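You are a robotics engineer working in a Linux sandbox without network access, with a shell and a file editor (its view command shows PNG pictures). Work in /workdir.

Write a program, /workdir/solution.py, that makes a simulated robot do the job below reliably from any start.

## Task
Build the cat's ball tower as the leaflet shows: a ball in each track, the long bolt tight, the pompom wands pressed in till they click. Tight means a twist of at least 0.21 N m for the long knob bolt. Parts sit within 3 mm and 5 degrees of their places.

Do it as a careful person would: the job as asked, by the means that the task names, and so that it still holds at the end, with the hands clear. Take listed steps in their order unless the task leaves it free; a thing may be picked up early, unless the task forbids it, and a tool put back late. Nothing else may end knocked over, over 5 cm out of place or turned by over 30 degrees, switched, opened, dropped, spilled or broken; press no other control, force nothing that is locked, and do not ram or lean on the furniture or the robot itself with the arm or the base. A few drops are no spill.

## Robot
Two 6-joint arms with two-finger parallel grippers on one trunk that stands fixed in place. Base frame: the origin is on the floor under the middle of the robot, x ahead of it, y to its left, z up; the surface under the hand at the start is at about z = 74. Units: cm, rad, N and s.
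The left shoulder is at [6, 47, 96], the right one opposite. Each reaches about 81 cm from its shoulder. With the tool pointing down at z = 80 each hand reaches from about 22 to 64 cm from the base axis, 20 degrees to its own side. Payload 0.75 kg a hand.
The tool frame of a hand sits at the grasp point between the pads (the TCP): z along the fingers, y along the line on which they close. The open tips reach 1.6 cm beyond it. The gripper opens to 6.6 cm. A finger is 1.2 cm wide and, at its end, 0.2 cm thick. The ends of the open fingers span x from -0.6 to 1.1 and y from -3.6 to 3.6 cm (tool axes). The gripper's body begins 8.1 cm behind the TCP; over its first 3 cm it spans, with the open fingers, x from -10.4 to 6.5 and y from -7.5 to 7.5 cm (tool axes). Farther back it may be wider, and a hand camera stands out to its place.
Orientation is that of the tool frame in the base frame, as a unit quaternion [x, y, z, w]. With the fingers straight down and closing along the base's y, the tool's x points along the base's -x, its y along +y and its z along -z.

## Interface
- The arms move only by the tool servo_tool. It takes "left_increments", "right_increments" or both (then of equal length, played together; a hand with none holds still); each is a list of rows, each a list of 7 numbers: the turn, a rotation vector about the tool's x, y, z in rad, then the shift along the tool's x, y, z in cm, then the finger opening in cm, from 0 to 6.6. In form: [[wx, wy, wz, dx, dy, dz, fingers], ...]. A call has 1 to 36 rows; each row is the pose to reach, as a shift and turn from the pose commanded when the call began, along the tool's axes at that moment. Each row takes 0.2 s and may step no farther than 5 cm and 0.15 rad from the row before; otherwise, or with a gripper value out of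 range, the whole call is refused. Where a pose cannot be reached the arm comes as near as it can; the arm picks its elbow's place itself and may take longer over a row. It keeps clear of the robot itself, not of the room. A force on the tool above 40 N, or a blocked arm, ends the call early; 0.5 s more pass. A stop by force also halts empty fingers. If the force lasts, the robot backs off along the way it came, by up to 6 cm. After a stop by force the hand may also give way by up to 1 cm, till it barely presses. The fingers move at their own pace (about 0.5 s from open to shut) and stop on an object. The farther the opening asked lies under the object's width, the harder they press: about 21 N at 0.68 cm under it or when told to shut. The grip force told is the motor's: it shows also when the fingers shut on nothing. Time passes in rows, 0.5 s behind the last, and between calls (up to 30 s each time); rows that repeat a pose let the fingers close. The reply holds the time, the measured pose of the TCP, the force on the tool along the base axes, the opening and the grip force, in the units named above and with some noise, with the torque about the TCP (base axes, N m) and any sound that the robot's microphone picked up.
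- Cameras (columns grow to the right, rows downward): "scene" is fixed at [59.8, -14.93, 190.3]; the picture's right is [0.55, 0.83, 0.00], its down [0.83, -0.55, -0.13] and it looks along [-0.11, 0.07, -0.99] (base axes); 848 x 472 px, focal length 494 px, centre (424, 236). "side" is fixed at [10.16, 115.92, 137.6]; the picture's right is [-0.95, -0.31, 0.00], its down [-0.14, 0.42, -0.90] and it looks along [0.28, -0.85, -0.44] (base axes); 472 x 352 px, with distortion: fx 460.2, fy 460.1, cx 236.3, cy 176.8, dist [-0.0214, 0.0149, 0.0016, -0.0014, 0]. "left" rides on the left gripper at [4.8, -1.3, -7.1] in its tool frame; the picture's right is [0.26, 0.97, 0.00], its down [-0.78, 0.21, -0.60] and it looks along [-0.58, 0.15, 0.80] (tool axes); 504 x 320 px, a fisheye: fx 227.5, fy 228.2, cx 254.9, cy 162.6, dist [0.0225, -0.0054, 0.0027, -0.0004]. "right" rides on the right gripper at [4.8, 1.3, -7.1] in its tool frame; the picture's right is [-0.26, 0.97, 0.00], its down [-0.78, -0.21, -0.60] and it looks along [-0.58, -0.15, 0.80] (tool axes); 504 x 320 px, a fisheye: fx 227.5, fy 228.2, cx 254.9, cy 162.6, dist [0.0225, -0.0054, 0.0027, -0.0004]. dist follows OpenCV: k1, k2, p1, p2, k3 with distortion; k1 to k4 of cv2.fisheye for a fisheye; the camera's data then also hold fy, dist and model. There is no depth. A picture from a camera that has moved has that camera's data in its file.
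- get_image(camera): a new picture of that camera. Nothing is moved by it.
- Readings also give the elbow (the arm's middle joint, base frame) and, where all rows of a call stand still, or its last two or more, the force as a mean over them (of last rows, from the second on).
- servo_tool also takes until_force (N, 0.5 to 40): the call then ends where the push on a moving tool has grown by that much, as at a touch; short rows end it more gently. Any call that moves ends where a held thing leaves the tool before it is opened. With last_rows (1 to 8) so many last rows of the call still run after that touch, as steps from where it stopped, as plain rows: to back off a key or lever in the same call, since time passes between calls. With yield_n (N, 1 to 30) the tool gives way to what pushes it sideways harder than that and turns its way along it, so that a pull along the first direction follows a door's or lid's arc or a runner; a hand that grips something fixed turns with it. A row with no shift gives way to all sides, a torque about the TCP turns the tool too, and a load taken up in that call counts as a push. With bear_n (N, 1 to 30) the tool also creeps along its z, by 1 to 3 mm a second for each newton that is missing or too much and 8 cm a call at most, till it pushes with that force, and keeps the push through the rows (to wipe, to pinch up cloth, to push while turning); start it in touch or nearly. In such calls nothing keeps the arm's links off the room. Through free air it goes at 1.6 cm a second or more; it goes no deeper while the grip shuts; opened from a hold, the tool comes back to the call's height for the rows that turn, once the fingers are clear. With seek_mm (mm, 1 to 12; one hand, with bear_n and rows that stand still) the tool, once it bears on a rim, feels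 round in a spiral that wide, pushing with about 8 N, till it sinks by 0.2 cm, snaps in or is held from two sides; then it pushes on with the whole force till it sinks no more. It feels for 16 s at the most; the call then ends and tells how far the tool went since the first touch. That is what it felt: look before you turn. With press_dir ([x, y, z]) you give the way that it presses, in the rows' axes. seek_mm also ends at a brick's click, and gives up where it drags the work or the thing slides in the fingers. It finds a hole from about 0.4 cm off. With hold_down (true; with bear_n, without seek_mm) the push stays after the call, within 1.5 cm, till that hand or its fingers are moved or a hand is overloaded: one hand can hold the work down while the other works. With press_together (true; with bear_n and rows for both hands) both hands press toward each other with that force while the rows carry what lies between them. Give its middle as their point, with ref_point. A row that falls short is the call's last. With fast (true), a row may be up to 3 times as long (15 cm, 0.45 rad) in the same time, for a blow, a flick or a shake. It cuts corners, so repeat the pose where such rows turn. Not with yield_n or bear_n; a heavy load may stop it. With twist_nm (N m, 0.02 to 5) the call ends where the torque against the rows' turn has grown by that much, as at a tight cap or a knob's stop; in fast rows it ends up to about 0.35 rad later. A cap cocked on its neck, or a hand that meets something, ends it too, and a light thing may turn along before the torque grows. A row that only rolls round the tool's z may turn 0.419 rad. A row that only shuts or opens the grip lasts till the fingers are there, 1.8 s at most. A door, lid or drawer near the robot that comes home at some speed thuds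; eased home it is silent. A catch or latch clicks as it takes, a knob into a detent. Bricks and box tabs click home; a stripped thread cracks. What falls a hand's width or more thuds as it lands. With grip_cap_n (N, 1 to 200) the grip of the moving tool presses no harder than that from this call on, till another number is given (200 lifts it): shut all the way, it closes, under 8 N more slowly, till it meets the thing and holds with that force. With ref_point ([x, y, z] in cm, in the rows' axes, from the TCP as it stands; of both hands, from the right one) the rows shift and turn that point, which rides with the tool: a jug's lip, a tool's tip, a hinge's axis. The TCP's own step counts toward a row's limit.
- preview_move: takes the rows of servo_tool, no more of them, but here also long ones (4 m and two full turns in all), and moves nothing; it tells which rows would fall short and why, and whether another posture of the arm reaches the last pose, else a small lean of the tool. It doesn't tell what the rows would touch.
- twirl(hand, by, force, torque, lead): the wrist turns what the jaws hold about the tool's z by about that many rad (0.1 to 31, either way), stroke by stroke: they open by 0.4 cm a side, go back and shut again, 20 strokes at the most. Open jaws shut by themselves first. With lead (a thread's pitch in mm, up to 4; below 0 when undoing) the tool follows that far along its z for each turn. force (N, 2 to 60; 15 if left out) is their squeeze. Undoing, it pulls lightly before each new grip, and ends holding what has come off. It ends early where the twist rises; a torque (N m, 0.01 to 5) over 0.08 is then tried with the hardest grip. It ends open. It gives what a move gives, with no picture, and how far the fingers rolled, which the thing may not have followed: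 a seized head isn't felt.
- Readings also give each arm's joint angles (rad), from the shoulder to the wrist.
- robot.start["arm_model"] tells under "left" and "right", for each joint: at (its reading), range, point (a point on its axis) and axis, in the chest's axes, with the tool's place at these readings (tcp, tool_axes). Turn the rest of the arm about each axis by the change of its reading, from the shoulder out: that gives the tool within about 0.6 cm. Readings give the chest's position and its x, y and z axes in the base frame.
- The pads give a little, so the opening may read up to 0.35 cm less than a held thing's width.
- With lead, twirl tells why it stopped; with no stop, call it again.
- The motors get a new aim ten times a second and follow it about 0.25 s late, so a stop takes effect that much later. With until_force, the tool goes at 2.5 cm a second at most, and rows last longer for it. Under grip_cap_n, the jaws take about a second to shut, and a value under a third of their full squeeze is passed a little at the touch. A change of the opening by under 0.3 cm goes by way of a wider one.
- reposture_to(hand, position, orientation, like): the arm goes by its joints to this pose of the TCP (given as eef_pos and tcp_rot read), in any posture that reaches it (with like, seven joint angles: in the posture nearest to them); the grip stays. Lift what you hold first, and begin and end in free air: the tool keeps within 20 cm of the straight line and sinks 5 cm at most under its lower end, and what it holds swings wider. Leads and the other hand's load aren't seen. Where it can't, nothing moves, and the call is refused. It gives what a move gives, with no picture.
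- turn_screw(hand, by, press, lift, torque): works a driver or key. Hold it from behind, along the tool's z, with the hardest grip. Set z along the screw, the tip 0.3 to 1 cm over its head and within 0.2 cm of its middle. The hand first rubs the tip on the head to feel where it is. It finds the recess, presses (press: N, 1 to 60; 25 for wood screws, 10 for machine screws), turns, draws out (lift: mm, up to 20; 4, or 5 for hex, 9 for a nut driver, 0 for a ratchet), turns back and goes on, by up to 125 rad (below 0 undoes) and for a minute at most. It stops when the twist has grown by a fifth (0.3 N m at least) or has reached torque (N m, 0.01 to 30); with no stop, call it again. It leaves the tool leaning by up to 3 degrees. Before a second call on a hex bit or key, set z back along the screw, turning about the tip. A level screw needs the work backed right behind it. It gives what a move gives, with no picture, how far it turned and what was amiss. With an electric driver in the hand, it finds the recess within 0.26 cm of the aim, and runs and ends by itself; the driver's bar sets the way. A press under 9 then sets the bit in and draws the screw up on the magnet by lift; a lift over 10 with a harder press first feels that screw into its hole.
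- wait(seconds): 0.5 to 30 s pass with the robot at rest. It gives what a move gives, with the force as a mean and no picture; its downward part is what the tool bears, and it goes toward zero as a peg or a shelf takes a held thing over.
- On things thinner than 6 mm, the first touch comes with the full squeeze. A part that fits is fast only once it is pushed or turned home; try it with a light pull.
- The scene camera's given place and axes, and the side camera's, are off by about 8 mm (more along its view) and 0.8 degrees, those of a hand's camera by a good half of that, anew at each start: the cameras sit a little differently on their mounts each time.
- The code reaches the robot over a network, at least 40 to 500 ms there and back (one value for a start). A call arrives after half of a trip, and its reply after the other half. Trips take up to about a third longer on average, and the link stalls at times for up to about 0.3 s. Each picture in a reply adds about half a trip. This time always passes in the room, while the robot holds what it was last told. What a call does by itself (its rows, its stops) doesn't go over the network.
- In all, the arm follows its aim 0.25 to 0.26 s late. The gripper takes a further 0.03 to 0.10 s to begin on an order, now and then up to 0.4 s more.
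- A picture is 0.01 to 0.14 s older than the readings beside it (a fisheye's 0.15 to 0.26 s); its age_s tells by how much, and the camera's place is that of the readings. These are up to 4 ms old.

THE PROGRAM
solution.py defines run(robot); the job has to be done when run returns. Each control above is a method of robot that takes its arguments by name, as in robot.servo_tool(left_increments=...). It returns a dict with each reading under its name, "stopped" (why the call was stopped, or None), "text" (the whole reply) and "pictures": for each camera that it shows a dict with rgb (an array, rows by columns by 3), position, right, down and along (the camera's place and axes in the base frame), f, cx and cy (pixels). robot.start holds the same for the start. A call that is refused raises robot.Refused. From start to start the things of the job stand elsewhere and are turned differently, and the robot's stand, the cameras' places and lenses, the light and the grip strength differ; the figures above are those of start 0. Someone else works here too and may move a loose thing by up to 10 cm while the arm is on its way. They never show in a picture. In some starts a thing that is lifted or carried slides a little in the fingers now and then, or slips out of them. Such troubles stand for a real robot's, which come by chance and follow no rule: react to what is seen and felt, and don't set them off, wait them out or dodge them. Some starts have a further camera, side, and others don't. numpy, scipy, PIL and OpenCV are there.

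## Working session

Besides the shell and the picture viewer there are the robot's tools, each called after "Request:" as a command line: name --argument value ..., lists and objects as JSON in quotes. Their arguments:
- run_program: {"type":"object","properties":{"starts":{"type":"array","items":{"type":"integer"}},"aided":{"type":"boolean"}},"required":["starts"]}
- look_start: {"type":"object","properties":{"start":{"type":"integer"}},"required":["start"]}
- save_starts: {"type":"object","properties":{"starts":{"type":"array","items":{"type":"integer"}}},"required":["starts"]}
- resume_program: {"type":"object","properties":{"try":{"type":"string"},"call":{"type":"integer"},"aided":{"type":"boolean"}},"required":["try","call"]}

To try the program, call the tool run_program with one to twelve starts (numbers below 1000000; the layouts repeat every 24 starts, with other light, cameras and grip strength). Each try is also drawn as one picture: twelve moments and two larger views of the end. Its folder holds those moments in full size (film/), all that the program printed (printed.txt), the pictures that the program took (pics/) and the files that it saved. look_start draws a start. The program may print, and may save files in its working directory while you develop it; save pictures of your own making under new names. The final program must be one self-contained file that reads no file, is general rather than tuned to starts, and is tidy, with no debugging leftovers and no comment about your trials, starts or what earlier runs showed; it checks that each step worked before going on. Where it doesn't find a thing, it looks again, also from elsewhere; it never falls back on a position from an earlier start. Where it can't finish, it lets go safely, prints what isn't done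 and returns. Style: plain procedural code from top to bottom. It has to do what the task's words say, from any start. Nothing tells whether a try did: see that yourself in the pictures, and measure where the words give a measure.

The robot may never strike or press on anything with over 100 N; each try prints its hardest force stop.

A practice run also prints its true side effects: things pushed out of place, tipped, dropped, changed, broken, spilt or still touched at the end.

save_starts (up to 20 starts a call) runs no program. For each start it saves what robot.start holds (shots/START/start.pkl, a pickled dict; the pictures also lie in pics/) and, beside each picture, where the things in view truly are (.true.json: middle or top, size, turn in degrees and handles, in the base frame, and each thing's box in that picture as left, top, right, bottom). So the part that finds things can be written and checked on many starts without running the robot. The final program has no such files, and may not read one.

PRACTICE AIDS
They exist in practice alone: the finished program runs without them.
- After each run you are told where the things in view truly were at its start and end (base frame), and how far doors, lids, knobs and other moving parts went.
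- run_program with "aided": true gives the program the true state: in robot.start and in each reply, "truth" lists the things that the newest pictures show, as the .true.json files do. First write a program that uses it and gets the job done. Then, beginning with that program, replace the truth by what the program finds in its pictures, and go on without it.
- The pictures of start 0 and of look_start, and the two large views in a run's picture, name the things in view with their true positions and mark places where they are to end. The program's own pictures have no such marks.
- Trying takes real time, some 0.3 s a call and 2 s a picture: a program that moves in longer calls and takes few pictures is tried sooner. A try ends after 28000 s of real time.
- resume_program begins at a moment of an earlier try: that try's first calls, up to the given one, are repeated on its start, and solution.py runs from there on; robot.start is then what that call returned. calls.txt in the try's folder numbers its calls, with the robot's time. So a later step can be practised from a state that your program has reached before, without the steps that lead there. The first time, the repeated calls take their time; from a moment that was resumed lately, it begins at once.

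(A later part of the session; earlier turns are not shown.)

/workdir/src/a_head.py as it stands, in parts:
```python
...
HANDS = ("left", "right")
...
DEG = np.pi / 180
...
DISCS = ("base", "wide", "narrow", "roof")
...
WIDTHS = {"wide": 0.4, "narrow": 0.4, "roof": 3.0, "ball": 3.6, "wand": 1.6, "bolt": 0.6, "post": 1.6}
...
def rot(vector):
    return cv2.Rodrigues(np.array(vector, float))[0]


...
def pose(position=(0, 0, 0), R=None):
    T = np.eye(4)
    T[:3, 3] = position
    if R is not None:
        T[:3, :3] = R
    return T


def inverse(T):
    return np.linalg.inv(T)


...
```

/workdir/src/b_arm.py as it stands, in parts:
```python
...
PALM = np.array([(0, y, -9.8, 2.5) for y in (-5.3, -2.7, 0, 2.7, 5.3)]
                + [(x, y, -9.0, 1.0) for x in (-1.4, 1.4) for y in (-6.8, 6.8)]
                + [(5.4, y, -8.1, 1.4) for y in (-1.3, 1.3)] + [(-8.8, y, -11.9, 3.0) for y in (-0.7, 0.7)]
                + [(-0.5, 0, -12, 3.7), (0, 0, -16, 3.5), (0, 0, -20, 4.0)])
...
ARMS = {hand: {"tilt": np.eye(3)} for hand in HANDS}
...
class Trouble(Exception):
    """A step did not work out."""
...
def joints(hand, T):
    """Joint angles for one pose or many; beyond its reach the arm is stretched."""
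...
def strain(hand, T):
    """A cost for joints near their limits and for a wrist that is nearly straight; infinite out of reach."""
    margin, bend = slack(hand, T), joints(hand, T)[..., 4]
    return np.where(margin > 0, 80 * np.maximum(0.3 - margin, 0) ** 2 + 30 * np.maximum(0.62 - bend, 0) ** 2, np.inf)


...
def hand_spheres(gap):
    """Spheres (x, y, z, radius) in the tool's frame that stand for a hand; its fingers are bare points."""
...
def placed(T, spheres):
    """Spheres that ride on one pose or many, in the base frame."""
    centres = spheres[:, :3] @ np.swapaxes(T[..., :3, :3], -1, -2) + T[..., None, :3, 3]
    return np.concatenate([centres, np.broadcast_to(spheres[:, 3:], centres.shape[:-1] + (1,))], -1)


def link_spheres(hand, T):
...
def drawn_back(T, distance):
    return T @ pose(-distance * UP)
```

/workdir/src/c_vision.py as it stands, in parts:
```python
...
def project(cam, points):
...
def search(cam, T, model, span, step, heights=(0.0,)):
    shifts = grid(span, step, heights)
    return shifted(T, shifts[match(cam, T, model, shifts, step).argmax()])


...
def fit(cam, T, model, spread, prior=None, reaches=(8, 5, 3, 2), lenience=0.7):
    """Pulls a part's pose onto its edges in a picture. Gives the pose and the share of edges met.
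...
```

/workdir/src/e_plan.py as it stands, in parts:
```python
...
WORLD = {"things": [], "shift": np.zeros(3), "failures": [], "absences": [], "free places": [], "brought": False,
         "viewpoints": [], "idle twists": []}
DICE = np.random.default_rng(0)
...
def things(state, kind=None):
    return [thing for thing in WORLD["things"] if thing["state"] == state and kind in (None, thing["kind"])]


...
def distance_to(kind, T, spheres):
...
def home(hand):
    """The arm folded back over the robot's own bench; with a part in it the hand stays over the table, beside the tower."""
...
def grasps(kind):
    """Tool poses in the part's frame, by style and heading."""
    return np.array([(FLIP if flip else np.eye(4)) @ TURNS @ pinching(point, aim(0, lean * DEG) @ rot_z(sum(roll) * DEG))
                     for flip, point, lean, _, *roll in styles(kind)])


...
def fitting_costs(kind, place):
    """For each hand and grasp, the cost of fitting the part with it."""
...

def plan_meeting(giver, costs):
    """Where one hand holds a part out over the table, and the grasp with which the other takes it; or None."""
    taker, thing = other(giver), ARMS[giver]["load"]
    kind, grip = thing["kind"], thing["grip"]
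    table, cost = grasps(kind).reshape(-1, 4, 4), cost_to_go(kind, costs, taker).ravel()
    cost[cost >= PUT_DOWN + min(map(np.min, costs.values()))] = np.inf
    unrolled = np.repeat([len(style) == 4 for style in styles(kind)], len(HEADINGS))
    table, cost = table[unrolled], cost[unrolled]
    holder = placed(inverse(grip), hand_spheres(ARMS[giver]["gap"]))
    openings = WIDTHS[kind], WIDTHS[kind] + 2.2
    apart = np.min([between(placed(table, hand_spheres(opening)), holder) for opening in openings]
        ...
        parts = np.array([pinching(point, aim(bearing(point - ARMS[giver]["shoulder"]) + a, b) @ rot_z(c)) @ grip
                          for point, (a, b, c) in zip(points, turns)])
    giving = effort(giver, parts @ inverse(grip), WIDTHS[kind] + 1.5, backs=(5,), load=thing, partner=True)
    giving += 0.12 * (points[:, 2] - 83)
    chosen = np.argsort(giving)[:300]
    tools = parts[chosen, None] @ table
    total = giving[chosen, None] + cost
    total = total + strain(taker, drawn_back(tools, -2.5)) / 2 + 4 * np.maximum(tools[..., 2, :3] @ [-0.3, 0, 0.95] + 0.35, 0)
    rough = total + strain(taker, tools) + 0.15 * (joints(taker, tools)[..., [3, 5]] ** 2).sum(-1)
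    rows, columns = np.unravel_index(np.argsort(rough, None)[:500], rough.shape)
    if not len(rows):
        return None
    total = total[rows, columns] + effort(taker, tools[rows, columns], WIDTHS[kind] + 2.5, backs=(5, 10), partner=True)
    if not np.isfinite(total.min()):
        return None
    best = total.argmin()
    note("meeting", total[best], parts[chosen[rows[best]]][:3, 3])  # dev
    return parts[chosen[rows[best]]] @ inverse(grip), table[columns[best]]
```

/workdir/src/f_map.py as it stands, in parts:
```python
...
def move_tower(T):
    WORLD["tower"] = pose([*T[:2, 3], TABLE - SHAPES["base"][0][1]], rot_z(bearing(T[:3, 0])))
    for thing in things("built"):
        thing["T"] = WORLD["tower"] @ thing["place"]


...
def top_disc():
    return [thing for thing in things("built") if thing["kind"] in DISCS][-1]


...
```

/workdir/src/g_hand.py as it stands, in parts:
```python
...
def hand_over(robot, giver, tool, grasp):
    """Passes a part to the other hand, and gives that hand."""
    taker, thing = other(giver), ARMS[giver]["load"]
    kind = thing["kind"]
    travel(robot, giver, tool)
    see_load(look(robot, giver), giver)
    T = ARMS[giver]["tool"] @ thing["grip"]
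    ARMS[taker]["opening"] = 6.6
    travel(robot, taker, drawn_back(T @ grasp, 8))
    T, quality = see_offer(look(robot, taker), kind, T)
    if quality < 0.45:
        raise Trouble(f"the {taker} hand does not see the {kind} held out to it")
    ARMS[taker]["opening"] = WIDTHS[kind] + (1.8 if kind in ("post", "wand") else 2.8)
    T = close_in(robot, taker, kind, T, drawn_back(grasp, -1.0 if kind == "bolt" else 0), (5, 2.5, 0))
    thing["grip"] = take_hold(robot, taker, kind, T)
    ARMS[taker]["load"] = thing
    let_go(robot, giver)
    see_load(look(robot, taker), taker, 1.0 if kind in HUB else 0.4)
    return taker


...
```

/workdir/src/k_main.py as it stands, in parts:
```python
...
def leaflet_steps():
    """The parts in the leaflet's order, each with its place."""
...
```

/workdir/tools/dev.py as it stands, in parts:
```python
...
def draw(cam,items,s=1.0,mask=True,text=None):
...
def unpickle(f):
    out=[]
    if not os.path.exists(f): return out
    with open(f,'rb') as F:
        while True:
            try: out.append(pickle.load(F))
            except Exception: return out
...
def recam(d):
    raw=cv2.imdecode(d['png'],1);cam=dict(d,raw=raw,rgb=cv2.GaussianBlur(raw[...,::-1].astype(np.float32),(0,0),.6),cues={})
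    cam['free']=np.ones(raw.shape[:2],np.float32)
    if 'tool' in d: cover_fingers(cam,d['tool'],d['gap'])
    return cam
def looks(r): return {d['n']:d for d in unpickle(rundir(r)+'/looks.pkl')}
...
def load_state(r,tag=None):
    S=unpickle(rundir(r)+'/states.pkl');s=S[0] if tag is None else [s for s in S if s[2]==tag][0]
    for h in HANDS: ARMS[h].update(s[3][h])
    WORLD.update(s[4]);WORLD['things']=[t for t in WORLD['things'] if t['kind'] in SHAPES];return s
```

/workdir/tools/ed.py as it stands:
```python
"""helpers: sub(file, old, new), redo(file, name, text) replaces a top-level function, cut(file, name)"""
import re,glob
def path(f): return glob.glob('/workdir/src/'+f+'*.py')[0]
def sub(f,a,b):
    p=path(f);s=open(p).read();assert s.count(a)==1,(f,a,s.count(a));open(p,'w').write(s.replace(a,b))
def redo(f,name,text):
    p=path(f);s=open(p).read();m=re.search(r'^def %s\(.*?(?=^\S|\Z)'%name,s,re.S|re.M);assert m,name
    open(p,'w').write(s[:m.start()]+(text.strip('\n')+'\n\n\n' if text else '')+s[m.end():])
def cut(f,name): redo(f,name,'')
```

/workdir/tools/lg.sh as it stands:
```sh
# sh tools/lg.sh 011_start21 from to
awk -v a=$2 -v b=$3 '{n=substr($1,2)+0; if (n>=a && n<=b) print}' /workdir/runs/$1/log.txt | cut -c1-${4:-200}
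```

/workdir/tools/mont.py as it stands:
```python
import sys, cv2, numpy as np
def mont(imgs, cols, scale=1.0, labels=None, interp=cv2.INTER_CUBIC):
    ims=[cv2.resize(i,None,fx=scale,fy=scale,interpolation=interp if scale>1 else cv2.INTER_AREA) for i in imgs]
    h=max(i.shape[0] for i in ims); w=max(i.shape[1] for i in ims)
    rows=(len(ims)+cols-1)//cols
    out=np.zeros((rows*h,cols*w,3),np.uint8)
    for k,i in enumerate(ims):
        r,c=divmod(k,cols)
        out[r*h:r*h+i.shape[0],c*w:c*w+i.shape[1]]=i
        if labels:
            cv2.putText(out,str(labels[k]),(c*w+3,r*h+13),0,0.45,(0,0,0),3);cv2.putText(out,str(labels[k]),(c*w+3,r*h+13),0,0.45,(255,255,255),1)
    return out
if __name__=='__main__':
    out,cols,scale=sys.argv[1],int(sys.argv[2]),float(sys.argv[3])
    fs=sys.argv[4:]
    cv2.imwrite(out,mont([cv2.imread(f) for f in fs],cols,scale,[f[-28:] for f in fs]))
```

View /workdir/v/a.png

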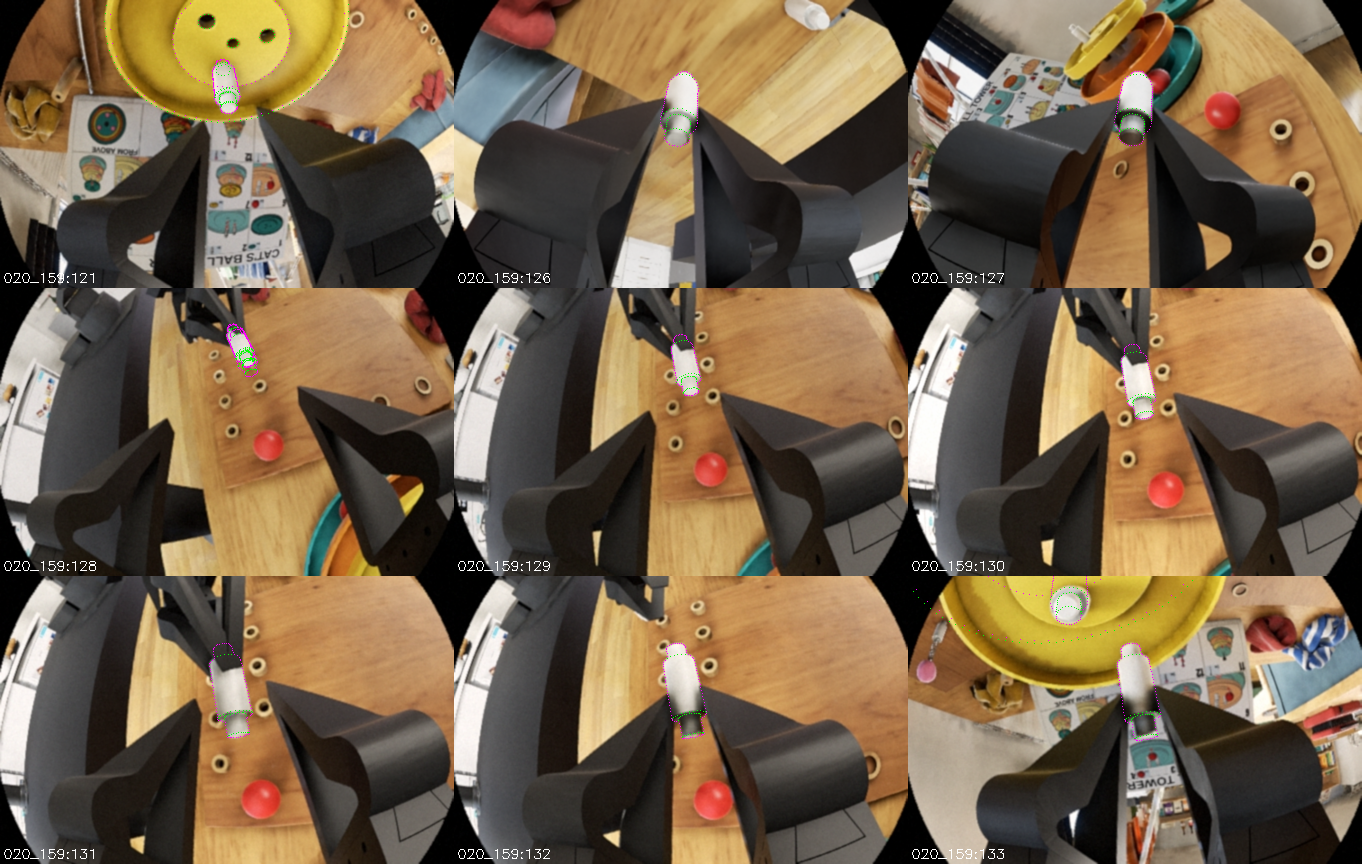

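```bash
cd /workdir && cat > tools/t.py <<'EOF'
from dev import *
L=looks('020_159');s=load_state('020_159',11)
ims=[]
for n in (127,128):
    cam=recam(L[n])
    guess=WORLD['tower']
    rough=search(cam,guess,tower_outline,6,0.5,(-1.6,0,1.6))
    T,q=fit(cam,rough,tower_outline,[2,2,2,2*DEG,2*DEG,4*DEG],reaches=(14,10,6,4,2))
    print(n,q,T[:3,3],guess[:3,3])
    im=draw(cam,[(T,tower_outline)],4,False)
    ims.append(im[0:560,560:1360] if n==127 else im[720:1280,1200:2000])
for n in (114,122,134):
    if L[n]['hand']=='scene':
        cam=recam(L[n]); u=project(cam,WORLD['tower'][:3,3]).astype(int)
        ims.append(cv2.resize(cam['raw'][u[1]-70:u[1]+70,u[0]-100:u[0]+100],None,fx=4,fy=4,interpolation=cv2.INTER_CUBIC))
print(len(ims))
cv2.imwrite('v/a.png',np.vstack([np.hstack(ims[:2]),np.hstack(ims[-2:])]))
EOF
OMP_NUM_THREADS=1 python3 tools/t.py;  sed -n 556,592p runs/020_start159/log.txt | cut -c1-200
```

```text
127 0.2740212467355901 [ 51.2  -12.64  76.65] [ 48.63 -16.02  76.8 ]
128 0.84375 [ 45.52 -16.89  76.12] [ 48.63 -16.02  76.8 ]
4
[397 688s]   fit post q 0.68 [35.66 11.26 93.95] axis [0.   0.89 0.46] [ 0.33 -2.    0.92  2.13 -3.44  6.55]
[398 691s] trim [-0.06  0.07 -0.25  0.05  0.08  0.06]
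[399 691s] look 114 right
[399 691s]   fit post q 0.64 [36.09 10.96 94.04] axis [0.01 0.88 0.47] [ 0.44 -0.3   0.1   0.48  0.01 -0.61]
[400 693s] trim [-0.05  0.12 -0.15  0.13  0.32  0.07]
[401 693s] look 115 right
[401 693s]   fit post q 0.63 [36.2  10.96 94.1 ] axis [0.01 0.88 0.48] [ 0.1  -0.01  0.06  0.49 -0.   -0.14]
[402 696s] trim [-0.05  0.    0.01  0.32 -0.04  0.19]
[403 696s] look 116 right
[403 696s]   fit post q 0.65 [36.32 11.01 94.17] axis [0.02 0.87 0.49] [ 0.13  0.05  0.07  0.51  0.01 -0.53]
[403 696s] trim [ 0.07  0.06  0.07  0.81  0.02 -0.36]
[405 699s] gap post 1.44
[408 702s] look 117 right
[408 702s]   fit post q 0.78 [36.34 11.04 94.08] axis [ 0.02 -0.94 -0.35] [ 0.01 -0.1  -0.   -8.67 -0.83  1.88]
[408 702s]   grip [-0.14 -0.16  0.77] [-0.39  0.01 -0.92]
[409 708s] placing 0.35
[411 716s] look 118 right
[411 716s]   fit post q 0.74 [ 50.92 -16.15  93.5 ] axis [0.02 0.01 1.  ] [-0.03 -0.02  0.06 -0.3   0.07  0.01]
[411 716s]   grip [-0.17 -0.19  0.72] [-0.39  0.   -0.92]
[411 716s]   fit tower q 0.94 [ 47.39 -15.11  76.95] axis [-0.   -0.02  1.  ] [-1.23  0.91  0.15  1.06 -0.01 -3.7 ]
[411 716s]   tilt right [ 0.3   1.87 -0.11]
[411 716s]    part post foot [ 3.51 -0.71 14.22] axis [1.29 1.5 ] yaw 44.13 F [0.1 1.3 5.3]
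[412 719s] trim [ 0.3  -0.13  0.08  0.3  -0.6  -0.3 ]
[413 720s] trim [ 0.16 -0.11  0.14  0.34 -0.22 -0.39]
[414 720s] look 119 right
[414 720s]   fit post q 0.75 [ 49.68 -15.36  89.69] axis [0.01 0.02 1.  ] [ 0.06  0.03 -0.06 -0.67  0.23  0.01]
[414 720s]   grip [-0.12 -0.13  0.78] [-0.4   0.01 -0.92]
[414 720s]   fit tower q 0.95 [ 47.28 -15.34  76.99] axis [-0. -0.  1.] [-0.1   0.11  0.05  0.27 -0.05  0.26]
[414 720s]   tilt right [ 0.03  1.91 -0.11]
[414 720s]    part post foot [ 2.39  0.04 10.34] axis [0.59 1.16] yaw 40.15 F [-1.4 -2.6  3.7]
[422 728s] lower 0.4/7.9 1.6/5.3 0.6/4.2 1.6/4.4 1.2/3.3 0.9/3.0 0.7/1.4 1.1/1.3 0.4/0.1
[423 728s] look 120 right
[423 728s]   fit post q 0.78 [ 49.69 -15.37  88.88] axis [0.   0.02 1.  ] [ 0.02  0.01 -0.03 -0.44 -0.29  0.01]
[423 728s]   grip [-0.1  -0.12  0.81] [-0.4   0.01 -0.92]
[423 728s]   fit tower q 0.94 [ 47.25 -15.37  77.01] axis [-0. -0.  1.] [-0.01  0.04  0.01  0.07 -0.03  0.4 ]
[423 728s]   tilt right [-0.03  1.95 -0.11]
[423 728s]    part post foot [2.43 0.   9.52] axis [0.29 1.08] yaw 39.46 F [-0.9 -1.6  2.6]
```

View /workdir/v/a.png

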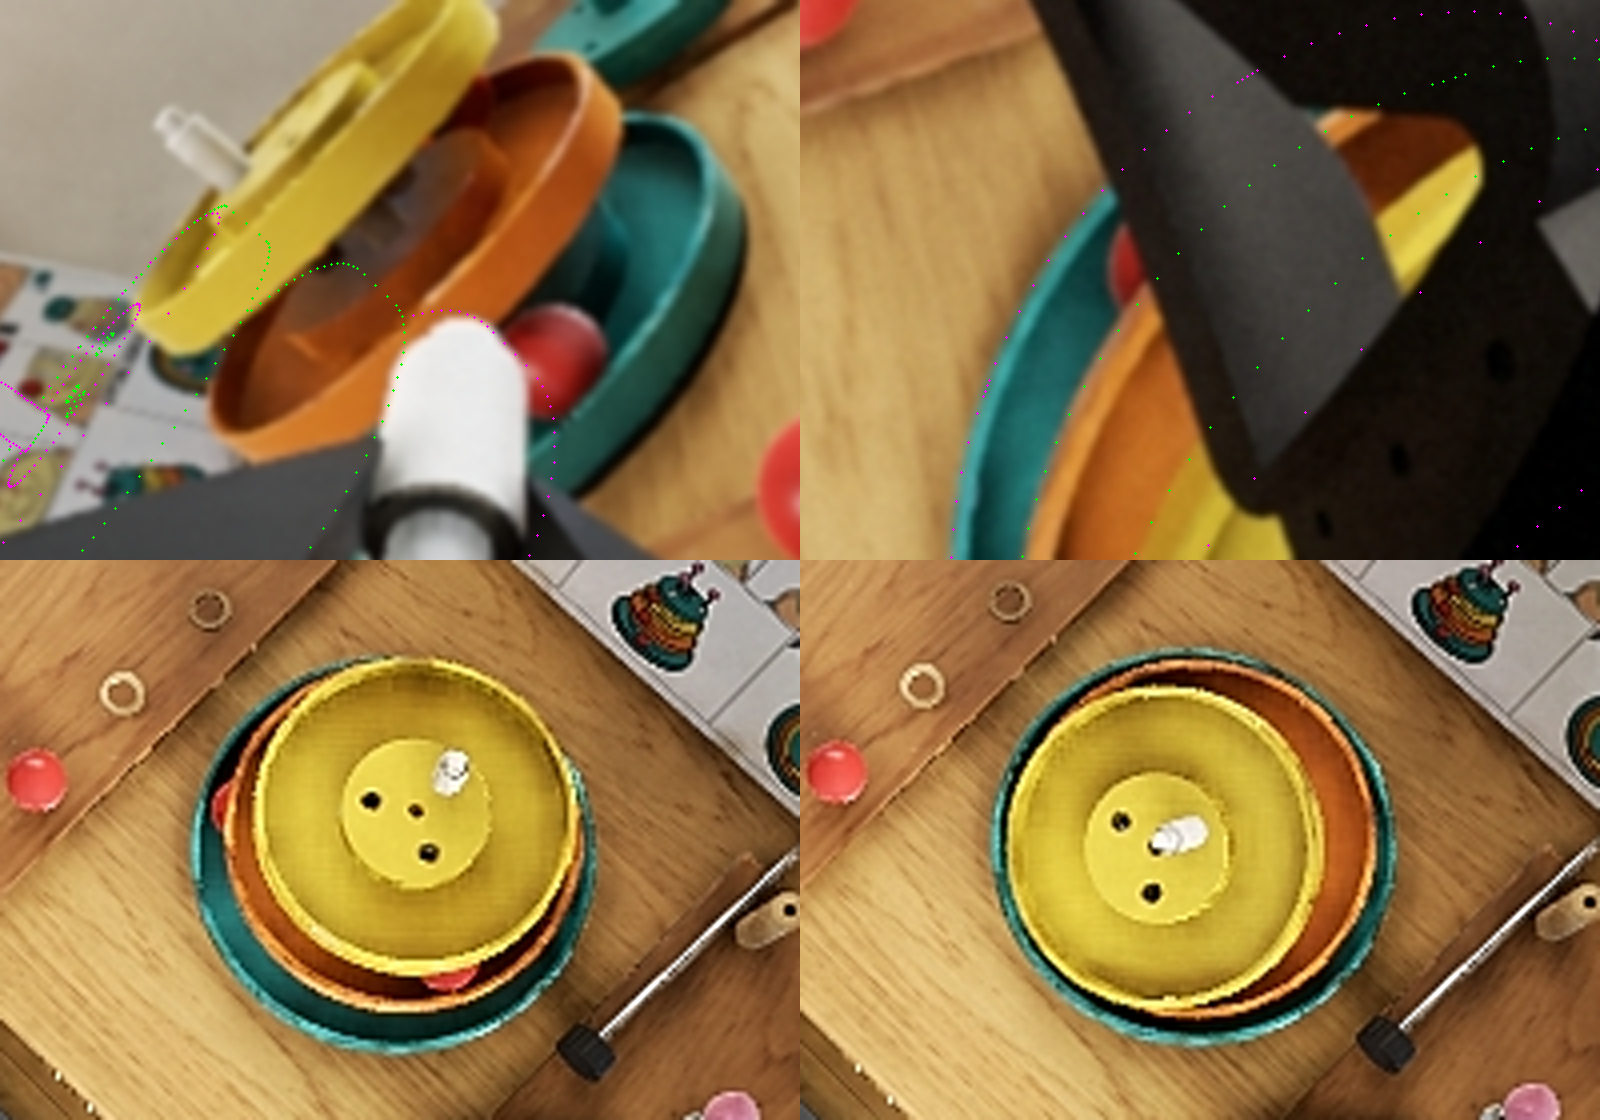

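```bash
cd /workdir && cat > tools/t.py <<'EOF'
from dev import *
L=looks('020_159');s=load_state('020_159',11)
print(WORLD['tower'][:3,3],ARMS['right']['tower'][:3,3])
for name,tw in (('right frame',ARMS['right']['tower']),('map',pose([48.45,-15.17,76.8]))):
    move_tower(tw)
    for n in (128,129,130,131,132):
        sp=placed(L[n]['tool'],hand_spheres(3.4))
        out=[]
        for t in things('built'):
            if t['kind'] in DISCS:
                d=distance_to(t['kind'],t['T'],sp[:,None]); out.append((t['kind'],round(d.min(),1),hand_spheres(3.4)[d.argmin()],sp[d.argmin()][:3]))
        print(name,n,*out[1:])
EOF
OMP_NUM_THREADS=1 python3 tools/t.py
```

```text
[ 48.63 -16.02  76.8 ] [ 47.27 -15.56  76.96]
right frame 128 ('wide', np.float64(5.8), array([ -8.8,   0.7, -11.9,   3. ]), array([ 35.28, -16.95,  90.39])) ('narrow', np.float64(2.0), array([ -8.8,   0.7, -11.9,   3. ]), array([ 35.28, -16.95,  90.39]))
right frame 129 ('wide', np.float64(4.8), array([ -8.8,   0.7, -11.9,   3. ]), array([ 39.42, -12.8 ,  89.47])) ('narrow', np.float64(-0.3), array([ -8.8,   0.7, -11.9,   3. ]), array([ 39.42, -12.8 ,  89.47]))
right frame 130 ('wide', np.float64(3.3), array([ -8.8,   0.7, -11.9,   3. ]), array([ 39.18, -10.53,  88.13])) ('narrow', np.float64(-1.4), array([ -8.8,   0.7, -11.9,   3. ]), array([ 39.18, -10.53,  88.13]))
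right frame 131 ('wide', np.float64(2.2), array([ -8.8,   0.7, -11.9,   3. ]), array([38.81, -8.37, 86.85])) ('narrow', np.float64(-0.5), array([ -8.8,   0.7, -11.9,   3. ]), array([38.81, -8.37, 86.85]))
right frame 132 ('wide', np.float64(2.1), array([ -8.8,   0.7, -11.9,   3. ]), array([38.84, -8.33, 86.81])) ('narrow', np.float64(-0.5), array([ -8.8,   0.7, -11.9,   3. ]), array([38.84, -8.33, 86.81]))
map 128 ('wide', np.float64(6.2), array([ -8.8,   0.7, -11.9,   3. ]), array([ 35.28, -16.95,  90.39])) ('narrow', np.float64(2.9), array([ -8.8,   0.7, -11.9,   3. ]), array([ 35.28, -16.95,  90.39]))
map 129 ('wide', np.float64(4.7), array([ -8.8,   0.7, -11.9,   3. ]), array([ 39.42, -12.8 ,  89.47])) ('narrow', np.float64(-0.2), array([ -8.8,   0.7, -11.9,   3. ]), array([ 39.42, -12.8 ,  89.47]))
map 130 ('wide', np.float64(3.3), array([ -8.8,   0.7, -11.9,   3. ]), array([ 39.18, -10.53,  88.13])) ('narrow', np.float64(-0.8), array([ -8.8,   0.7, -11.9,   3. ]), array([ 39.18, -10.53,  88.13]))
map 131 ('wide', np.float64(2.4), array([ -8.8,   0.7, -11.9,   3. ]), array([38.81, -8.37, 86.85])) ('narrow', np.float64(0.2), array([ -8.8,   0.7, -11.9,   3. ]), array([38.81, -8.37, 86.85]))
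map 132 ('wide', np.float64(2.3), array([ -8.8,   0.7, -11.9,   3. ]), array([38.84, -8.33, 86.81])) ('narrow', np.float64(0.2), array([ -8.8,   0.7, -11.9,   3. ]), array([38.84, -8.33, 86.81]))
```

```bash
cd /workdir && cat tools/mv.py; cat > tools/near.py <<'EOF'
from dev import *
import re
runs=sorted(glob.glob('runs/%s_start*'%sys.argv[1]))
for r in runs:
    S=unpickle(r+'/states.pkl');M=unpickle(r+'/moves.pkl')
    log=open(r+'/log.txt').read().splitlines()
    ev=[(int(l[1:].split()[0]),l.split('] ',1)[1][:22]) for l in log if re.search(r'\] (pick|meeting|placing|view|set down|survey|strokes)',l)]
    out=[]
    for c,name,k,cmd,rep in M:
        if name!='servo_tool': continue
        hand='left' if 'left_increments' in k else 'right'
        i=max([j for j,s in enumerate(S) if s[0]<c],default=None)
        if i is None or i+1>=len(S): continue
        s=S[i]; built=[t for t in s[4]['things'] if t['state']=='built']
        if len(built)<2 or len(built)>17: continue
        a=S[i+1][3][hand]; tw=a['tower']
        if hand=='left':
            js=[j for j in (5,10,15) if j<len(S)-1]; tw=S[min(js,key=lambda j:abs(j-i))][3][hand]['tower']
        ARMS[hand].update(a)
        end=pose(rep[hand+'_eef_pos'],a['tilt']@Rotation.from_quat(rep[hand+'_tcp_rot']).as_matrix())
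        rows=np.array(k[hand+'_increments']);C=cmd[hand]
        P=np.array([pose(C[:3,3]+a['tilt'].T@C[:3,:3]@w[3:6],C[:3,:3]@rot(w[:3])) for w in rows[:-2]]+[end])
        sp=np.concatenate([placed(P,PALM),link_spheres(hand,P)],1)
        d=[(distance_to(t['kind'],tw@t['place'],sp),t['kind']) for t in built[1:] if t['kind']!='ball']
        dd,kind=min(d,key=lambda x:x[0].min())
        e=[t for n,t in ev if n<c][-1]
        out.append((round(dd.min(),1),c,hand[0],kind,'%d/%d'%(dd.argmin()+1,len(dd)),e))
    out.sort(); seen=[];res=[]
    for o in out:
        if o[0]<float(sys.argv[2]) and o[5] not in seen: seen.append(o[5]);res.append(o)
    print(r[-3:]);[print('   ',*o) for o in res]
EOF
OMP_NUM_THREADS=1 python3 tools/near.py 020 2.0 > /tmp/n20.txt & OMP_NUM_THREADS=1 python3 tools/near.py 019 2.0 > /tmp/n19.txt; wait; cat /tmp/n20.txt /tmp/n19.txt
```

```text
"""python3 tools/mv.py 011_8 from to [hand]"""
from dev import *
for c,name,k,cmd,r in unpickle(rundir(sys.argv[1])+'/moves.pkl'):
    if int(sys.argv[2])<=c<=int(sys.argv[3]):
        for h in HANDS:
            if h+'_increments' in k or h in sys.argv[4:]:
                print(c,h[0],len(k.get(h+'_increments',[])),np.array(r[h+'_eef_pos']),'q',np.array(r[h+'_joint angles'])[[0,1,3,4,5,6]],'F',r[h+'_contact_force'],'gap',r[h+'_finger_gap'],{a:b for a,b in r.items() if b and a in('stopped','heard','out of reach')})
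146
147
149
    1.5 413 r narrow 5/5 meeting 7.63 [34.95 12
150
152
    0.3 594 r narrow 1/4 meeting 6.75 [40.88 10
154
155
156
159
    -0.9 450 r narrow 2/4 meeting 7.47 [35.03  6
    1.4 398 r narrow 3/6 meeting 7.21 [35.77  9
    1.4 460 r narrow 1/31 placing 0.82
    1.8 328 r post 5/5 pick ball right [ 31.8
162
166
167
120
    1.1 210 l wide 4/5 placing 1.31
121
124
    1.0 471 r narrow 1/1 meeting 7.42 [ 42.27 -
127
    1.7 1013 r roof 4/5 placing 5.46
129
133
    -0.6 614 r roof 1/3 pick bolt left [64.51 
    1.5 593 r narrow 18/18 pick bolt right [64.55
134
136
137
    1.7 421 r narrow 6/6 meeting 8.06 [38.14  7
139
140
    1.2 371 l narrow 4/5 placing 0.51
    1.2 456 r post 1/1 meeting 11.02 [48.66 1
    1.2 800 r roof 4/5 placing 7.15
    1.9 393 r narrow 1/4 meeting 13.01 [40.82 1
141
    1.4 316 r wide 1/1 meeting 7.14 [47.97  2
```

```bash
cd /workdir && sh tools/lg.sh 020_start152 222 300 170 | grep -v trim | head -90
```

```text
[227 455s] look 70 right
[227 455s]   fit post q 0.74 [45.34  4.27 90.97] axis [-0.67  0.41 -0.62] [0.35 0.28 0.37 0.2  0.4  0.79]
[233 463s] look 71 right
[233 463s]   fit post q 0.79 [45.29  4.29 91.15] axis [-0.68  0.4  -0.61] [-0.06  0.02  0.18  0.21  0.44  0.84]
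[240 473s] look 72 right
[240 473s]   fit post q 0.76 [45.08  4.28 92.38] axis [-0.69  0.43 -0.59] [-0.21 -0.01  1.23  0.95  1.42 -1.34]
[248 486s] gap post 1.48
[251 490s] look 73 right
[251 490s]   fit post q 0.6 [46.69  4.91 92.38] axis [-0.27 -0.74  0.61] [  1.69   0.55  -0.08  11.1  -39.93 -43.72]
[251 490s]   grip [-0.02  0.59  1.62] [ 0.53 -0.   -0.85]
[252 494s] meeting 8.52 [44.69  8.62 84.81]
[254 499s] look 74 right
[254 499s]   fit post q 0.59 [44.67  8.74 85.14] axis [-0.37 -0.83  0.41] [-0.08 -0.17  0.07 -0.75  0.59  0.51]
[254 499s]   grip [-0.01  0.61  1.41] [ 0.52 -0.01 -0.86]
[256 506s] look 75 left
[256 506s]   fit post q 0.33 [44.3   8.41 85.09] axis [-0.39 -0.84  0.38] [-0.38 -0.33 -0.05  1.32 -0.75 -1.02]
[256 506s]   fit post q 0.34 [44.31  8.42 85.12] axis [-0.4  -0.84  0.35] [-0.43 -0.73  0.04  2.69 -1.78 -1.13]
[256 506s]   fit post q 0.35 [43.3   7.79 81.99] axis [-0.41 -0.84  0.36] [ 0.15 -0.67  0.56  2.54 -1.82 -1.4 ]
[256 506s]   fit post q 0.37 [43.56  7.89 82.94] axis [-0.38 -0.81  0.44] [-0.38 -0.92 -0.31 -1.9   0.5  -0.78]
[256 506s] TROUBLE the left hand does not see the post held out to it 
[260 521s] look 76 scene
[260 521s]   fit tower q 0.87 [ 52.65 -11.26  77.25] axis [-0.01  0.    1.  ] 
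[260 521s] survey {'base': [], 'wide': [], 'narrow': [87], 'roof': [88], 'ball': [91, 91], 'wand': [91], 'bolt': [70], 'post': [94, 93, 93, 93, 91]} 0
[260 521s] meeting 8.63 [40.79 11.02 83.07]
[262 530s] look 77 right
[262 530s]   fit post q 0.57 [41.07 11.44 83.24] axis [-0.58 -0.68  0.45] [ 0.32  0.35 -0.23  1.97 -0.97  1.13]
[262 530s]   grip [0.01 0.56 1.96] [ 0.55 -0.02 -0.84]
[262 530s] route left 119 0.01
[264 537s] look 78 left
[264 537s]   fit post q 0.26 [40.67 12.21 84.48] axis [-0.61 -0.65  0.46] [-0.4   0.76  1.25 -0.6   0.16 -2.23]
[264 537s]   fit post q 0.29 [41.71 12.4  83.27] axis [-0.63 -0.62  0.47] [ 0.63  0.3   0.19 -2.43 -0.51 -3.91]
[264 537s]   fit post q 0.24 [39.7  11.26 81.35] axis [-0.56 -0.71  0.43] [-0.3  -0.06 -0.    1.78  0.04  2.21]
[264 537s]   fit post q 0.28 [40.68 12.68 85.29] axis [-0.6  -0.68  0.42] [-0.42  0.26  0.21  0.97 -1.02 -0.32]
[264 537s] TROUBLE the left hand does not see the post held out to it 
[268 552s] look 79 scene
[268 552s]   fit tower q 0.87 [ 52.65 -11.26  77.26] axis [-0.01  0.    1.  ] 
[268 552s] survey {'base': [], 'wide': [], 'narrow': [87], 'roof': [88], 'ball': [91, 91], 'wand': [91], 'bolt': [71], 'post': [94, 93, 93, 93, 91]} 0
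[268 552s] set down 11.41 [39.15  5.68 79.8 ]
[275 578s] look 80 scene
[275 578s]   fit tower q 0.86 [ 52.65 -11.26  77.26] axis [-0.01  0.    1.  ] 
[275 578s] survey {'base': [], 'wide': [], 'narrow': [87], 'roof': [88], 'ball': [91, 91], 'wand': [93, 92, 91], 'bolt': [71], 'post': [94, 93, 93, 93, 93, 91]} 0
[275 578s] pick post left [39.99 19.08 76.79] 5.51 lean 12.0 z 1.1 
[277 586s] look 81 left
[277 586s]   fit post q 0.88 [39.4  19.3  77.53] axis [0.02 0.02 1.  ] [-0.08  0.22  0.74 -1.28  1.    0.04]
[277 586s]   fit post q 0.88 [39.4  19.3  77.53] axis [0.02 0.02 1.  ] [-0.58  0.22  0.74 -1.28  1.    0.04]
[279 589s] look 82 left
[279 589s]   fit post q 0.88 [39.53 19.13 77.39] axis [0.01 0.02 1.  ] [ 0.13 -0.17 -0.14 -0.25 -0.23  0.15]
[281 592s] look 83 left
[281 592s]   fit post q 0.81 [39.72 19.03 77.17] axis [0.02 0.02 1.  ] [ 0.18 -0.1  -0.22  0.25  0.43 -0.22]
[284 598s] gap post 1.46
[286 600s] look 84 left
[286 600s]   fit post q 0.82 [39.62 19.05 81.74] axis [ 0.06 -0.01  1.  ] [ 0.12 -0.22 -0.2   1.21  1.72 -0.04]
[286 600s]   grip [-0.15  0.23  1.34] [-0.25  0.02 -0.97]
[286 600s] placing inf
[286 600s] meeting 6.27 [40.22 14.03 89.59]
[288 607s] look 85 left
[288 607s]   fit post q 1.0 [40.23 14.09 89.5 ] axis [0.23 0.88 0.42] [ 0.03 -0.05 -0.06 -1.38  0.14  0.48]
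[288 607s]   grip [-0.2   0.28  1.4 ] [-0.26  0.02 -0.97]
[290 615s] look 86 right
[290 615s]   fit post q 0.67 [38.99 15.6  90.64] axis [0.06 0.89 0.44] [-1.23  1.51  1.14  1.5  -1.38 10.32]
[290 615s]   fit post q 0.71 [38.91 16.32 90.42] axis [0.08 0.84 0.54] [ 0.25 -1.91  1.12  7.31 -5.07  6.98]
[290 615s]   fit post q 0.68 [38.95 16.02 90.53] axis [0.07 0.85 0.52] [-0.1  -0.51  0.18  5.77 -5.05  7.4 ]
[290 615s]   fit post q 0.37 [38.85 14.79 90.37] axis [0.18 0.9  0.4 ] [ 0.2   0.5   0.13 -1.55 -0.81  2.55]
[292 618s] look 87 right
[292 618s]   fit post q 0.68 [39.18 15.93 90.24] axis [0.07 0.84 0.54] [ 0.27 -0.39 -0.18 -0.21 -0.01  0.69]
[294 621s] look 88 right
[294 621s]   fit post q 0.63 [39.36 15.88 90.19] axis [0.07 0.84 0.54] [ 0.18 -0.05 -0.06  0.29 -0.02 -0.06]
[296 624s] look 89 right
[296 624s]   fit post q 0.69 [39.53 15.82 90.15] axis [0.08 0.83 0.55] [ 0.16 -0.06 -0.04  0.33 -0.01 -0.58]
```

```bash
cd /workdir && cat > tools/t.py <<'EOF'
import sys; sys.path.insert(0,'tools')
from ed import *
sub('e','''def plan_meeting(giver, costs):
    """Where one hand holds a part out over the table, and the grasp with which the other takes it; or None."""
''','''def from_top_disc(tools, tower):
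    """How far the hand's housing stays from the tower's top disc on its way in to each of these poses."""
    top = top_disc()
    return np.min([distance_to(top["kind"], tower @ top["place"], placed(drawn_back(tools, back), PALM)) for back in (0, 4, 8)], 0)


def plan_meeting(giver, costs):
    """Where one hand holds a part out over the table, and the grasp with which the other takes it; or None.

    The two arms' readings may disagree by several cm, so the taker keeps well away from the tower.
    """
''')
sub('e','''    rough = total + strain(taker, tools) + 0.15 * (joints(taker, tools)[..., [3, 5]] ** 2).sum(-1)
    rows, columns = np.unravel_index(np.argsort(rough, None)[:500], rough.shape)
''','''    posture = strain(taker, tools) + 0.15 * (joints(taker, tools)[..., [3, 5]] ** 2).sum(-1)
    reached = np.isfinite(total + posture)
    total[reached] += 0.5 * np.maximum(8 - from_top_disc(tools[reached], WORLD["tower"]), 0) ** 2
    rows, columns = np.unravel_index(np.argsort(total + posture, None)[:500], total.shape)
''')
sub('g','''    ARMS[taker]["opening"] = WIDTHS[kind] + (1.8 if kind in ("post", "wand") else 2.8)
''','''    if from_top_disc(T @ grasp, ARMS[taker].get("tower", WORLD["tower"])) < 1.5:
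        raise Trouble("the hands meet too near the tower")
    ARMS[taker]["opening"] = WIDTHS[kind] + (1.8 if kind == "post" else 2.8)
''')
EOF
python3 tools/t.py; cat > tools/t.py <<'EOF'
from dev import *
costsseen=[]
def note(*a):
    if a[0]=='meeting': costsseen.append(a[1])
new=from_top_disc
runs=sys.argv[1:]
for run in runs:
  for st,kind,style in ((1,'post',6),(4,'wide',2),(7,'post',5),(8,'ball',2),(11,'post',5),(11,'post',22),(12,'post',7),(13,'ball',4),(15,'bolt',5)):
    s=load_state(run,st)
    WORLD['things']=[t for t in WORLD['things'] if t['state']!='held' and not (t['kind']==kind=='wide')]
    for h in HANDS: ARMS[h]['load']=None; ARMS[h]['tool']=home(h)
    costs=fitting_costs(kind,leaflet_steps()[st][1])
    ARMS['left'].update(load={'kind':kind,'state':'held','grip':inverse(grasps(kind)[style,0])},gap=WIDTHS[kind])
    out=[]
    for f in (lambda t,w:np.full(len(t),99.),new):
        from_top_disc=f; DICE=np.random.default_rng(st); t0=time.time()
        m=plan_meeting('left',costs)
        if m is None: out+=['none'];continue
        T=m[0]@ARMS['left']['load']['grip']
        sp=np.concatenate([placed(m[0][None],hand_spheres(2)),link_spheres('left',m[0][None])],1)
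        out+=['|',round(costsseen[-1],1),T[:3,3].round(0),'taker',round(new(T@m[1],WORLD['tower']),1),'giver',round(new(m[0],WORLD['tower']),1),'%.1fs'%(time.time()-t0)]
    print(run,st,kind,*out)
EOF
(OMP_NUM_THREADS=1 python3 tools/t.py 020_159 020_152 > /tmp/a.txt &  OMP_NUM_THREADS=1 python3 tools/t.py 020_149 019_136 > /tmp/b.txt; wait); cat /tmp/a.txt /tmp/b.txt
```

```text
Traceback (most recent call last):
  File "/workdir/tools/t.py", line 21, in <module>
    out+=['|',round(costsseen[-1],1),T[:3,3].round(0),'taker',round(new(T@m[1],WORLD['tower']),1),'giver',round(new(m[0],WORLD['tower']),1),'%.1fs'%(time.time()-t0)]
                    ~~~~~~~~~^^^^
IndexError: list index out of range
Traceback (most recent call last):
  File "/workdir/tools/t.py", line 21, in <module>
    out+=['|',round(costsseen[-1],1),T[:3,3].round(0),'taker',round(new(T@m[1],WORLD['tower']),1),'giver',round(new(m[0],WORLD['tower']),1),'%.1fs'%(time.time()-t0)]
                    ~~~~~~~~~^^^^
IndexError: list index out of range
```

```bash
cd /workdir && sed -i 's/^new=from_top_disc/new=from_top_disc; import dev; dev.note=note/; s/        from_top_disc=f; DICE=/        dev.from_top_disc=f; dev.DICE=/' tools/t.py; (OMP_NUM_THREADS=1 python3 tools/t.py 020_159 020_152 > /tmp/a.txt &  OMP_NUM_THREADS=1 python3 tools/t.py 020_149 019_136 > /tmp/b.txt; wait); cat /tmp/a.txt /tmp/b.txt
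```

```text
020_159 1 post | 6.9 [41. 13. 85.] taker 3.7 giver 27.1 1.0s | 7.3 [34. 12. 85.] taker 8.2 giver 26.7 1.0s
020_159 4 wide | 1.4 [43. -3. 84.] taker 14.0 giver 15.9 0.5s | 1.4 [43. -3. 84.] taker 14.0 giver 15.9 0.6s
020_159 7 post | 6.9 [38. 11. 88.] taker 4.6 giver 25.8 1.0s | 7.4 [38.  2. 93.] taker 10.0 giver 17.7 1.0s
020_159 8 ball | 6.0 [45.  1. 90.] taker 5.0 giver 17.1 0.6s | 6.5 [38.  5. 94.] taker 8.7 giver 23.5 0.6s
020_159 11 post | 7.3 [34.  8. 91.] taker 7.1 giver 27.7 1.0s | 7.7 [34.  8. 91.] taker 7.1 giver 27.7 1.0s
020_159 11 post | 6.6 [35. -0. 89.] taker 13.1 giver 15.6 0.9s | 6.6 [35. -0. 89.] taker 13.1 giver 15.6 1.0s
020_149 1 post | 6.9 [38.  9. 88.] taker 7.4 giver 22.9 1.0s | 7.1 [38.  9. 88.] taker 7.4 giver 22.9 1.0s
020_149 4 wide | 2.1 [46.  3. 84.] taker 12.7 giver 15.9 0.5s | 2.1 [46.  3. 84.] taker 12.7 giver 15.9 0.5s
020_149 7 post | 7.1 [38.  2. 93.] taker 6.6 giver 19.5 0.9s | 7.3 [41.  5. 93.] taker 9.6 giver 17.9 1.0s
020_149 8 ball | 5.8 [47.  5. 90.] taker 4.7 giver 17.0 0.6s | 6.5 [36. 15. 86.] taker 9.2 giver 25.3 0.6s
020_149 11 post | 6.9 [36. 12. 91.] taker 5.5 giver 26.0 0.9s | 9.3 [36. 12. 91.] taker 5.8 giver 26.0 1.0s
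020_149 11 post | 6.5 [37.  5. 89.] taker 12.7 giver 15.9 0.9s | 6.5 [37.  5. 89.] taker 12.7 giver 15.9 0.9s
020_149 12 post | 7.2 [40.  6. 89.] taker 2.3 giver 18.2 0.9s | 7.7 [38. 14. 92.] taker 9.5 giver 28.7 1.0s
020_149 13 ball | 6.9 [40. 14. 88.] taker 2.0 giver 26.3 0.6s | 7.5 [38.  6. 90.] taker 10.2 giver 17.9 0.6s
020_149 15 bolt | 6.1 [43. 12. 93.] taker 6.8 giver 24.8 1.0s | 6.1 [43. 12. 93.] taker 9.4 giver 24.8 1.0s
019_136 1 post | 7.3 [46.  6. 94.] taker 12.8 giver 28.4 1.0s | 7.3 [46.  6. 94.] taker 12.8 giver 28.4 1.1s
019_136 4 wide | 2.3 [53. -1. 84.] taker 12.7 giver 15.9 0.5s | 2.3 [53. -1. 84.] taker 12.7 giver 15.9 0.5s
019_136 7 post | 6.8 [44. -2. 93.] taker 6.2 giver 19.9 1.0s | 7.3 [47.  1. 93.] taker 9.5 giver 18.8 1.2s
019_136 8 ball | 6.1 [53.  0. 90.] taker 4.8 giver 17.6 0.7s | 6.7 [48.  7. 92.] taker 7.8 giver 26.1 0.8s
019_136 11 post | 8.2 [45.  9. 92.] taker 2.6 giver 28.4 1.0s | 9.0 [42. 11. 94.] taker 8.1 giver 30.5 1.1s
019_136 11 post | 7.0 [45.  5. 91.] taker 11.5 giver 21.9 1.0s | 7.0 [45.  5. 91.] taker 11.5 giver 21.9 1.1s
019_136 12 post | 7.2 [43.  2. 90.] taker 3.8 giver 21.9 1.1s | 7.6 [43. 10. 94.] taker 7.4 giver 31.8 1.1s
019_136 13 ball | 7.0 [50. -1. 92.] taker 2.2 giver 16.6 0.8s | 7.7 [48.  0. 97.] taker 13.6 giver 19.7 0.8s
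019_136 15 bolt | 6.4 [53.  7. 97.] taker 5.0 giver 25.7 1.0s | 7.1 [53.  7. 97.] taker 7.3 giver 25.7 1.0sTraceback (most recent call last):
  File "/workdir/tools/t.py", line 9, in <module>
    s=load_state(run,st)
  File "/workdir/tools/dev.py", line 43, in load_state
    S=unpickle(rundir(r)+'/states.pkl');s=S[0] if tag is None else [s for s in S if s[2]==tag][0]
                                                                   ~~~~~~~~~~~~~~~~~~~~~~~~~~~^^^
IndexError: list index out of range
```

```bash
cd /workdir && for d in runs/020_start*; do echo "$d strokes $(grep -c '] stroke ' $d/log.txt) lying: $(grep -E 'pick (wand|post).*lying' $d/log.txt | awk '{print $4}' | tr '\n' ' ') stuck $(grep -c stuck $d/log.txt) heard: $(grep -oE "heard': .*" $d/log.txt | cut -c9-60 | sort | uniq -c | tr '\n' ' ' | tr -s ' ')"; grep readings $d/log.txt | tail -4 | cut -d' ' -f4- | tr '\n' ' '; echo; grep "] route" $d/log.txt | awk '$6>0.5' | tr '\n' ' '; echo; done
```

```text
runs/020_start146 strokes 17 lying:  stuck 0 heard:  3 'snap'} 
[0.39 0.33 0.28] 
[595 938s] route right 119 0.78 
runs/020_start147 strokes 19 lying: post  stuck 0 heard:  3 'snap'} 
[0.32 0.25 0.21] [0.48 0.34 0.28] 

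runs/020_start149 strokes 18 lying:  stuck 0 heard:  3 'snap'} 
[0.26 0.22 0.11] [0.38 0.31 0.29] 

runs/020_start150 strokes 17 lying: post post  stuck 0 heard:  3 'snap'} 
[0.48 0.4  0.37] 
[262 382s] route left 119 1.66 [262 382s] route left 119 1.66 [316 457s] route left 119 1.37 [316 457s] route left 119 1.37 [559 846s] route right 119 1.58 
runs/020_start152 strokes 23 lying: post post post  stuck 0 heard:  3 'snap'} 
[0.29 0.25 0.18] [0.43 0.34 0.32] 
[394 808s] route left 119 0.69 [924 1891s] route right 119 0.61 
runs/020_start154 strokes 19 lying:  stuck 0 heard:  3 'snap'} 
[0.33 0.26 0.16] [0.4  0.3  0.27] 
[562 941s] route right 119 0.53 
runs/020_start155 strokes 17 lying: post  stuck 0 heard:  3 'snap'} 
[0.38 0.29 0.28] 
[372 717s] route right 119 1.0 [372 717s] route right 119 1.0 [517 997s] route left 119 0.66 [646 1276s] route left 119 0.9 [688 1343s] route right 119 0.56 
runs/020_start156 strokes 23 lying:  stuck 0 heard:  3 'snap'} 
[0.49 0.39 0.32] 
[610 917s] route right 119 1.41 
runs/020_start159 strokes 0 lying:  stuck 0 heard: 


runs/020_start162 strokes 18 lying:  stuck 0 heard:  3 'snap'} 
[0.29 0.23 0.16] [0.47 0.4  0.32] 

runs/020_start166 strokes 18 lying: post  stuck 0 heard:  3 'snap'} 
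[0.35 0.29 0.22] [0.36 0.31 0.28] 

runs/020_start167 strokes 19 lying: post post post  stuck 0 heard:  3 'snap'} 
[0.37 0.26 0.23] [0.54 0.44 0.4 ] 
[504 841s] route left 119 2.0 [504 841s] route left 119 2.0 
```

```bash
cd /workdir && ls runs/020_start146/film; cat > tools/ends.py <<'EOF'
"""python3 tools/ends.py 020 : the towers at the end of a batch"""
import sys,glob,cv2,numpy as np
ims=[]
for r in sorted(glob.glob('/workdir/runs/%s_start*'%sys.argv[1])):
    f=cv2.imread(r+'/film.png')[620:980,0:640]
    f=f[:,150:600].copy(); cv2.putText(f,r[-3:],(3,350),0,.7,(255,255,255),2); ims.append(f)
while len(ims)%4: ims.append(0*ims[0])
cv2.imwrite('/workdir/v/a.png',np.vstack([np.hstack(ims[i:i+4]) for i in range(0,len(ims),4)]))
EOF
python3 tools/ends.py 020
```

```text
00_0s.png
01_60s.png
02_140s.png
03_283s.png
04_438s.png
05_572s.png
06_703s.png
07_875s.png
08_1019s.png
09_1189s.png
10_1360s.png
11_1509s.png
```

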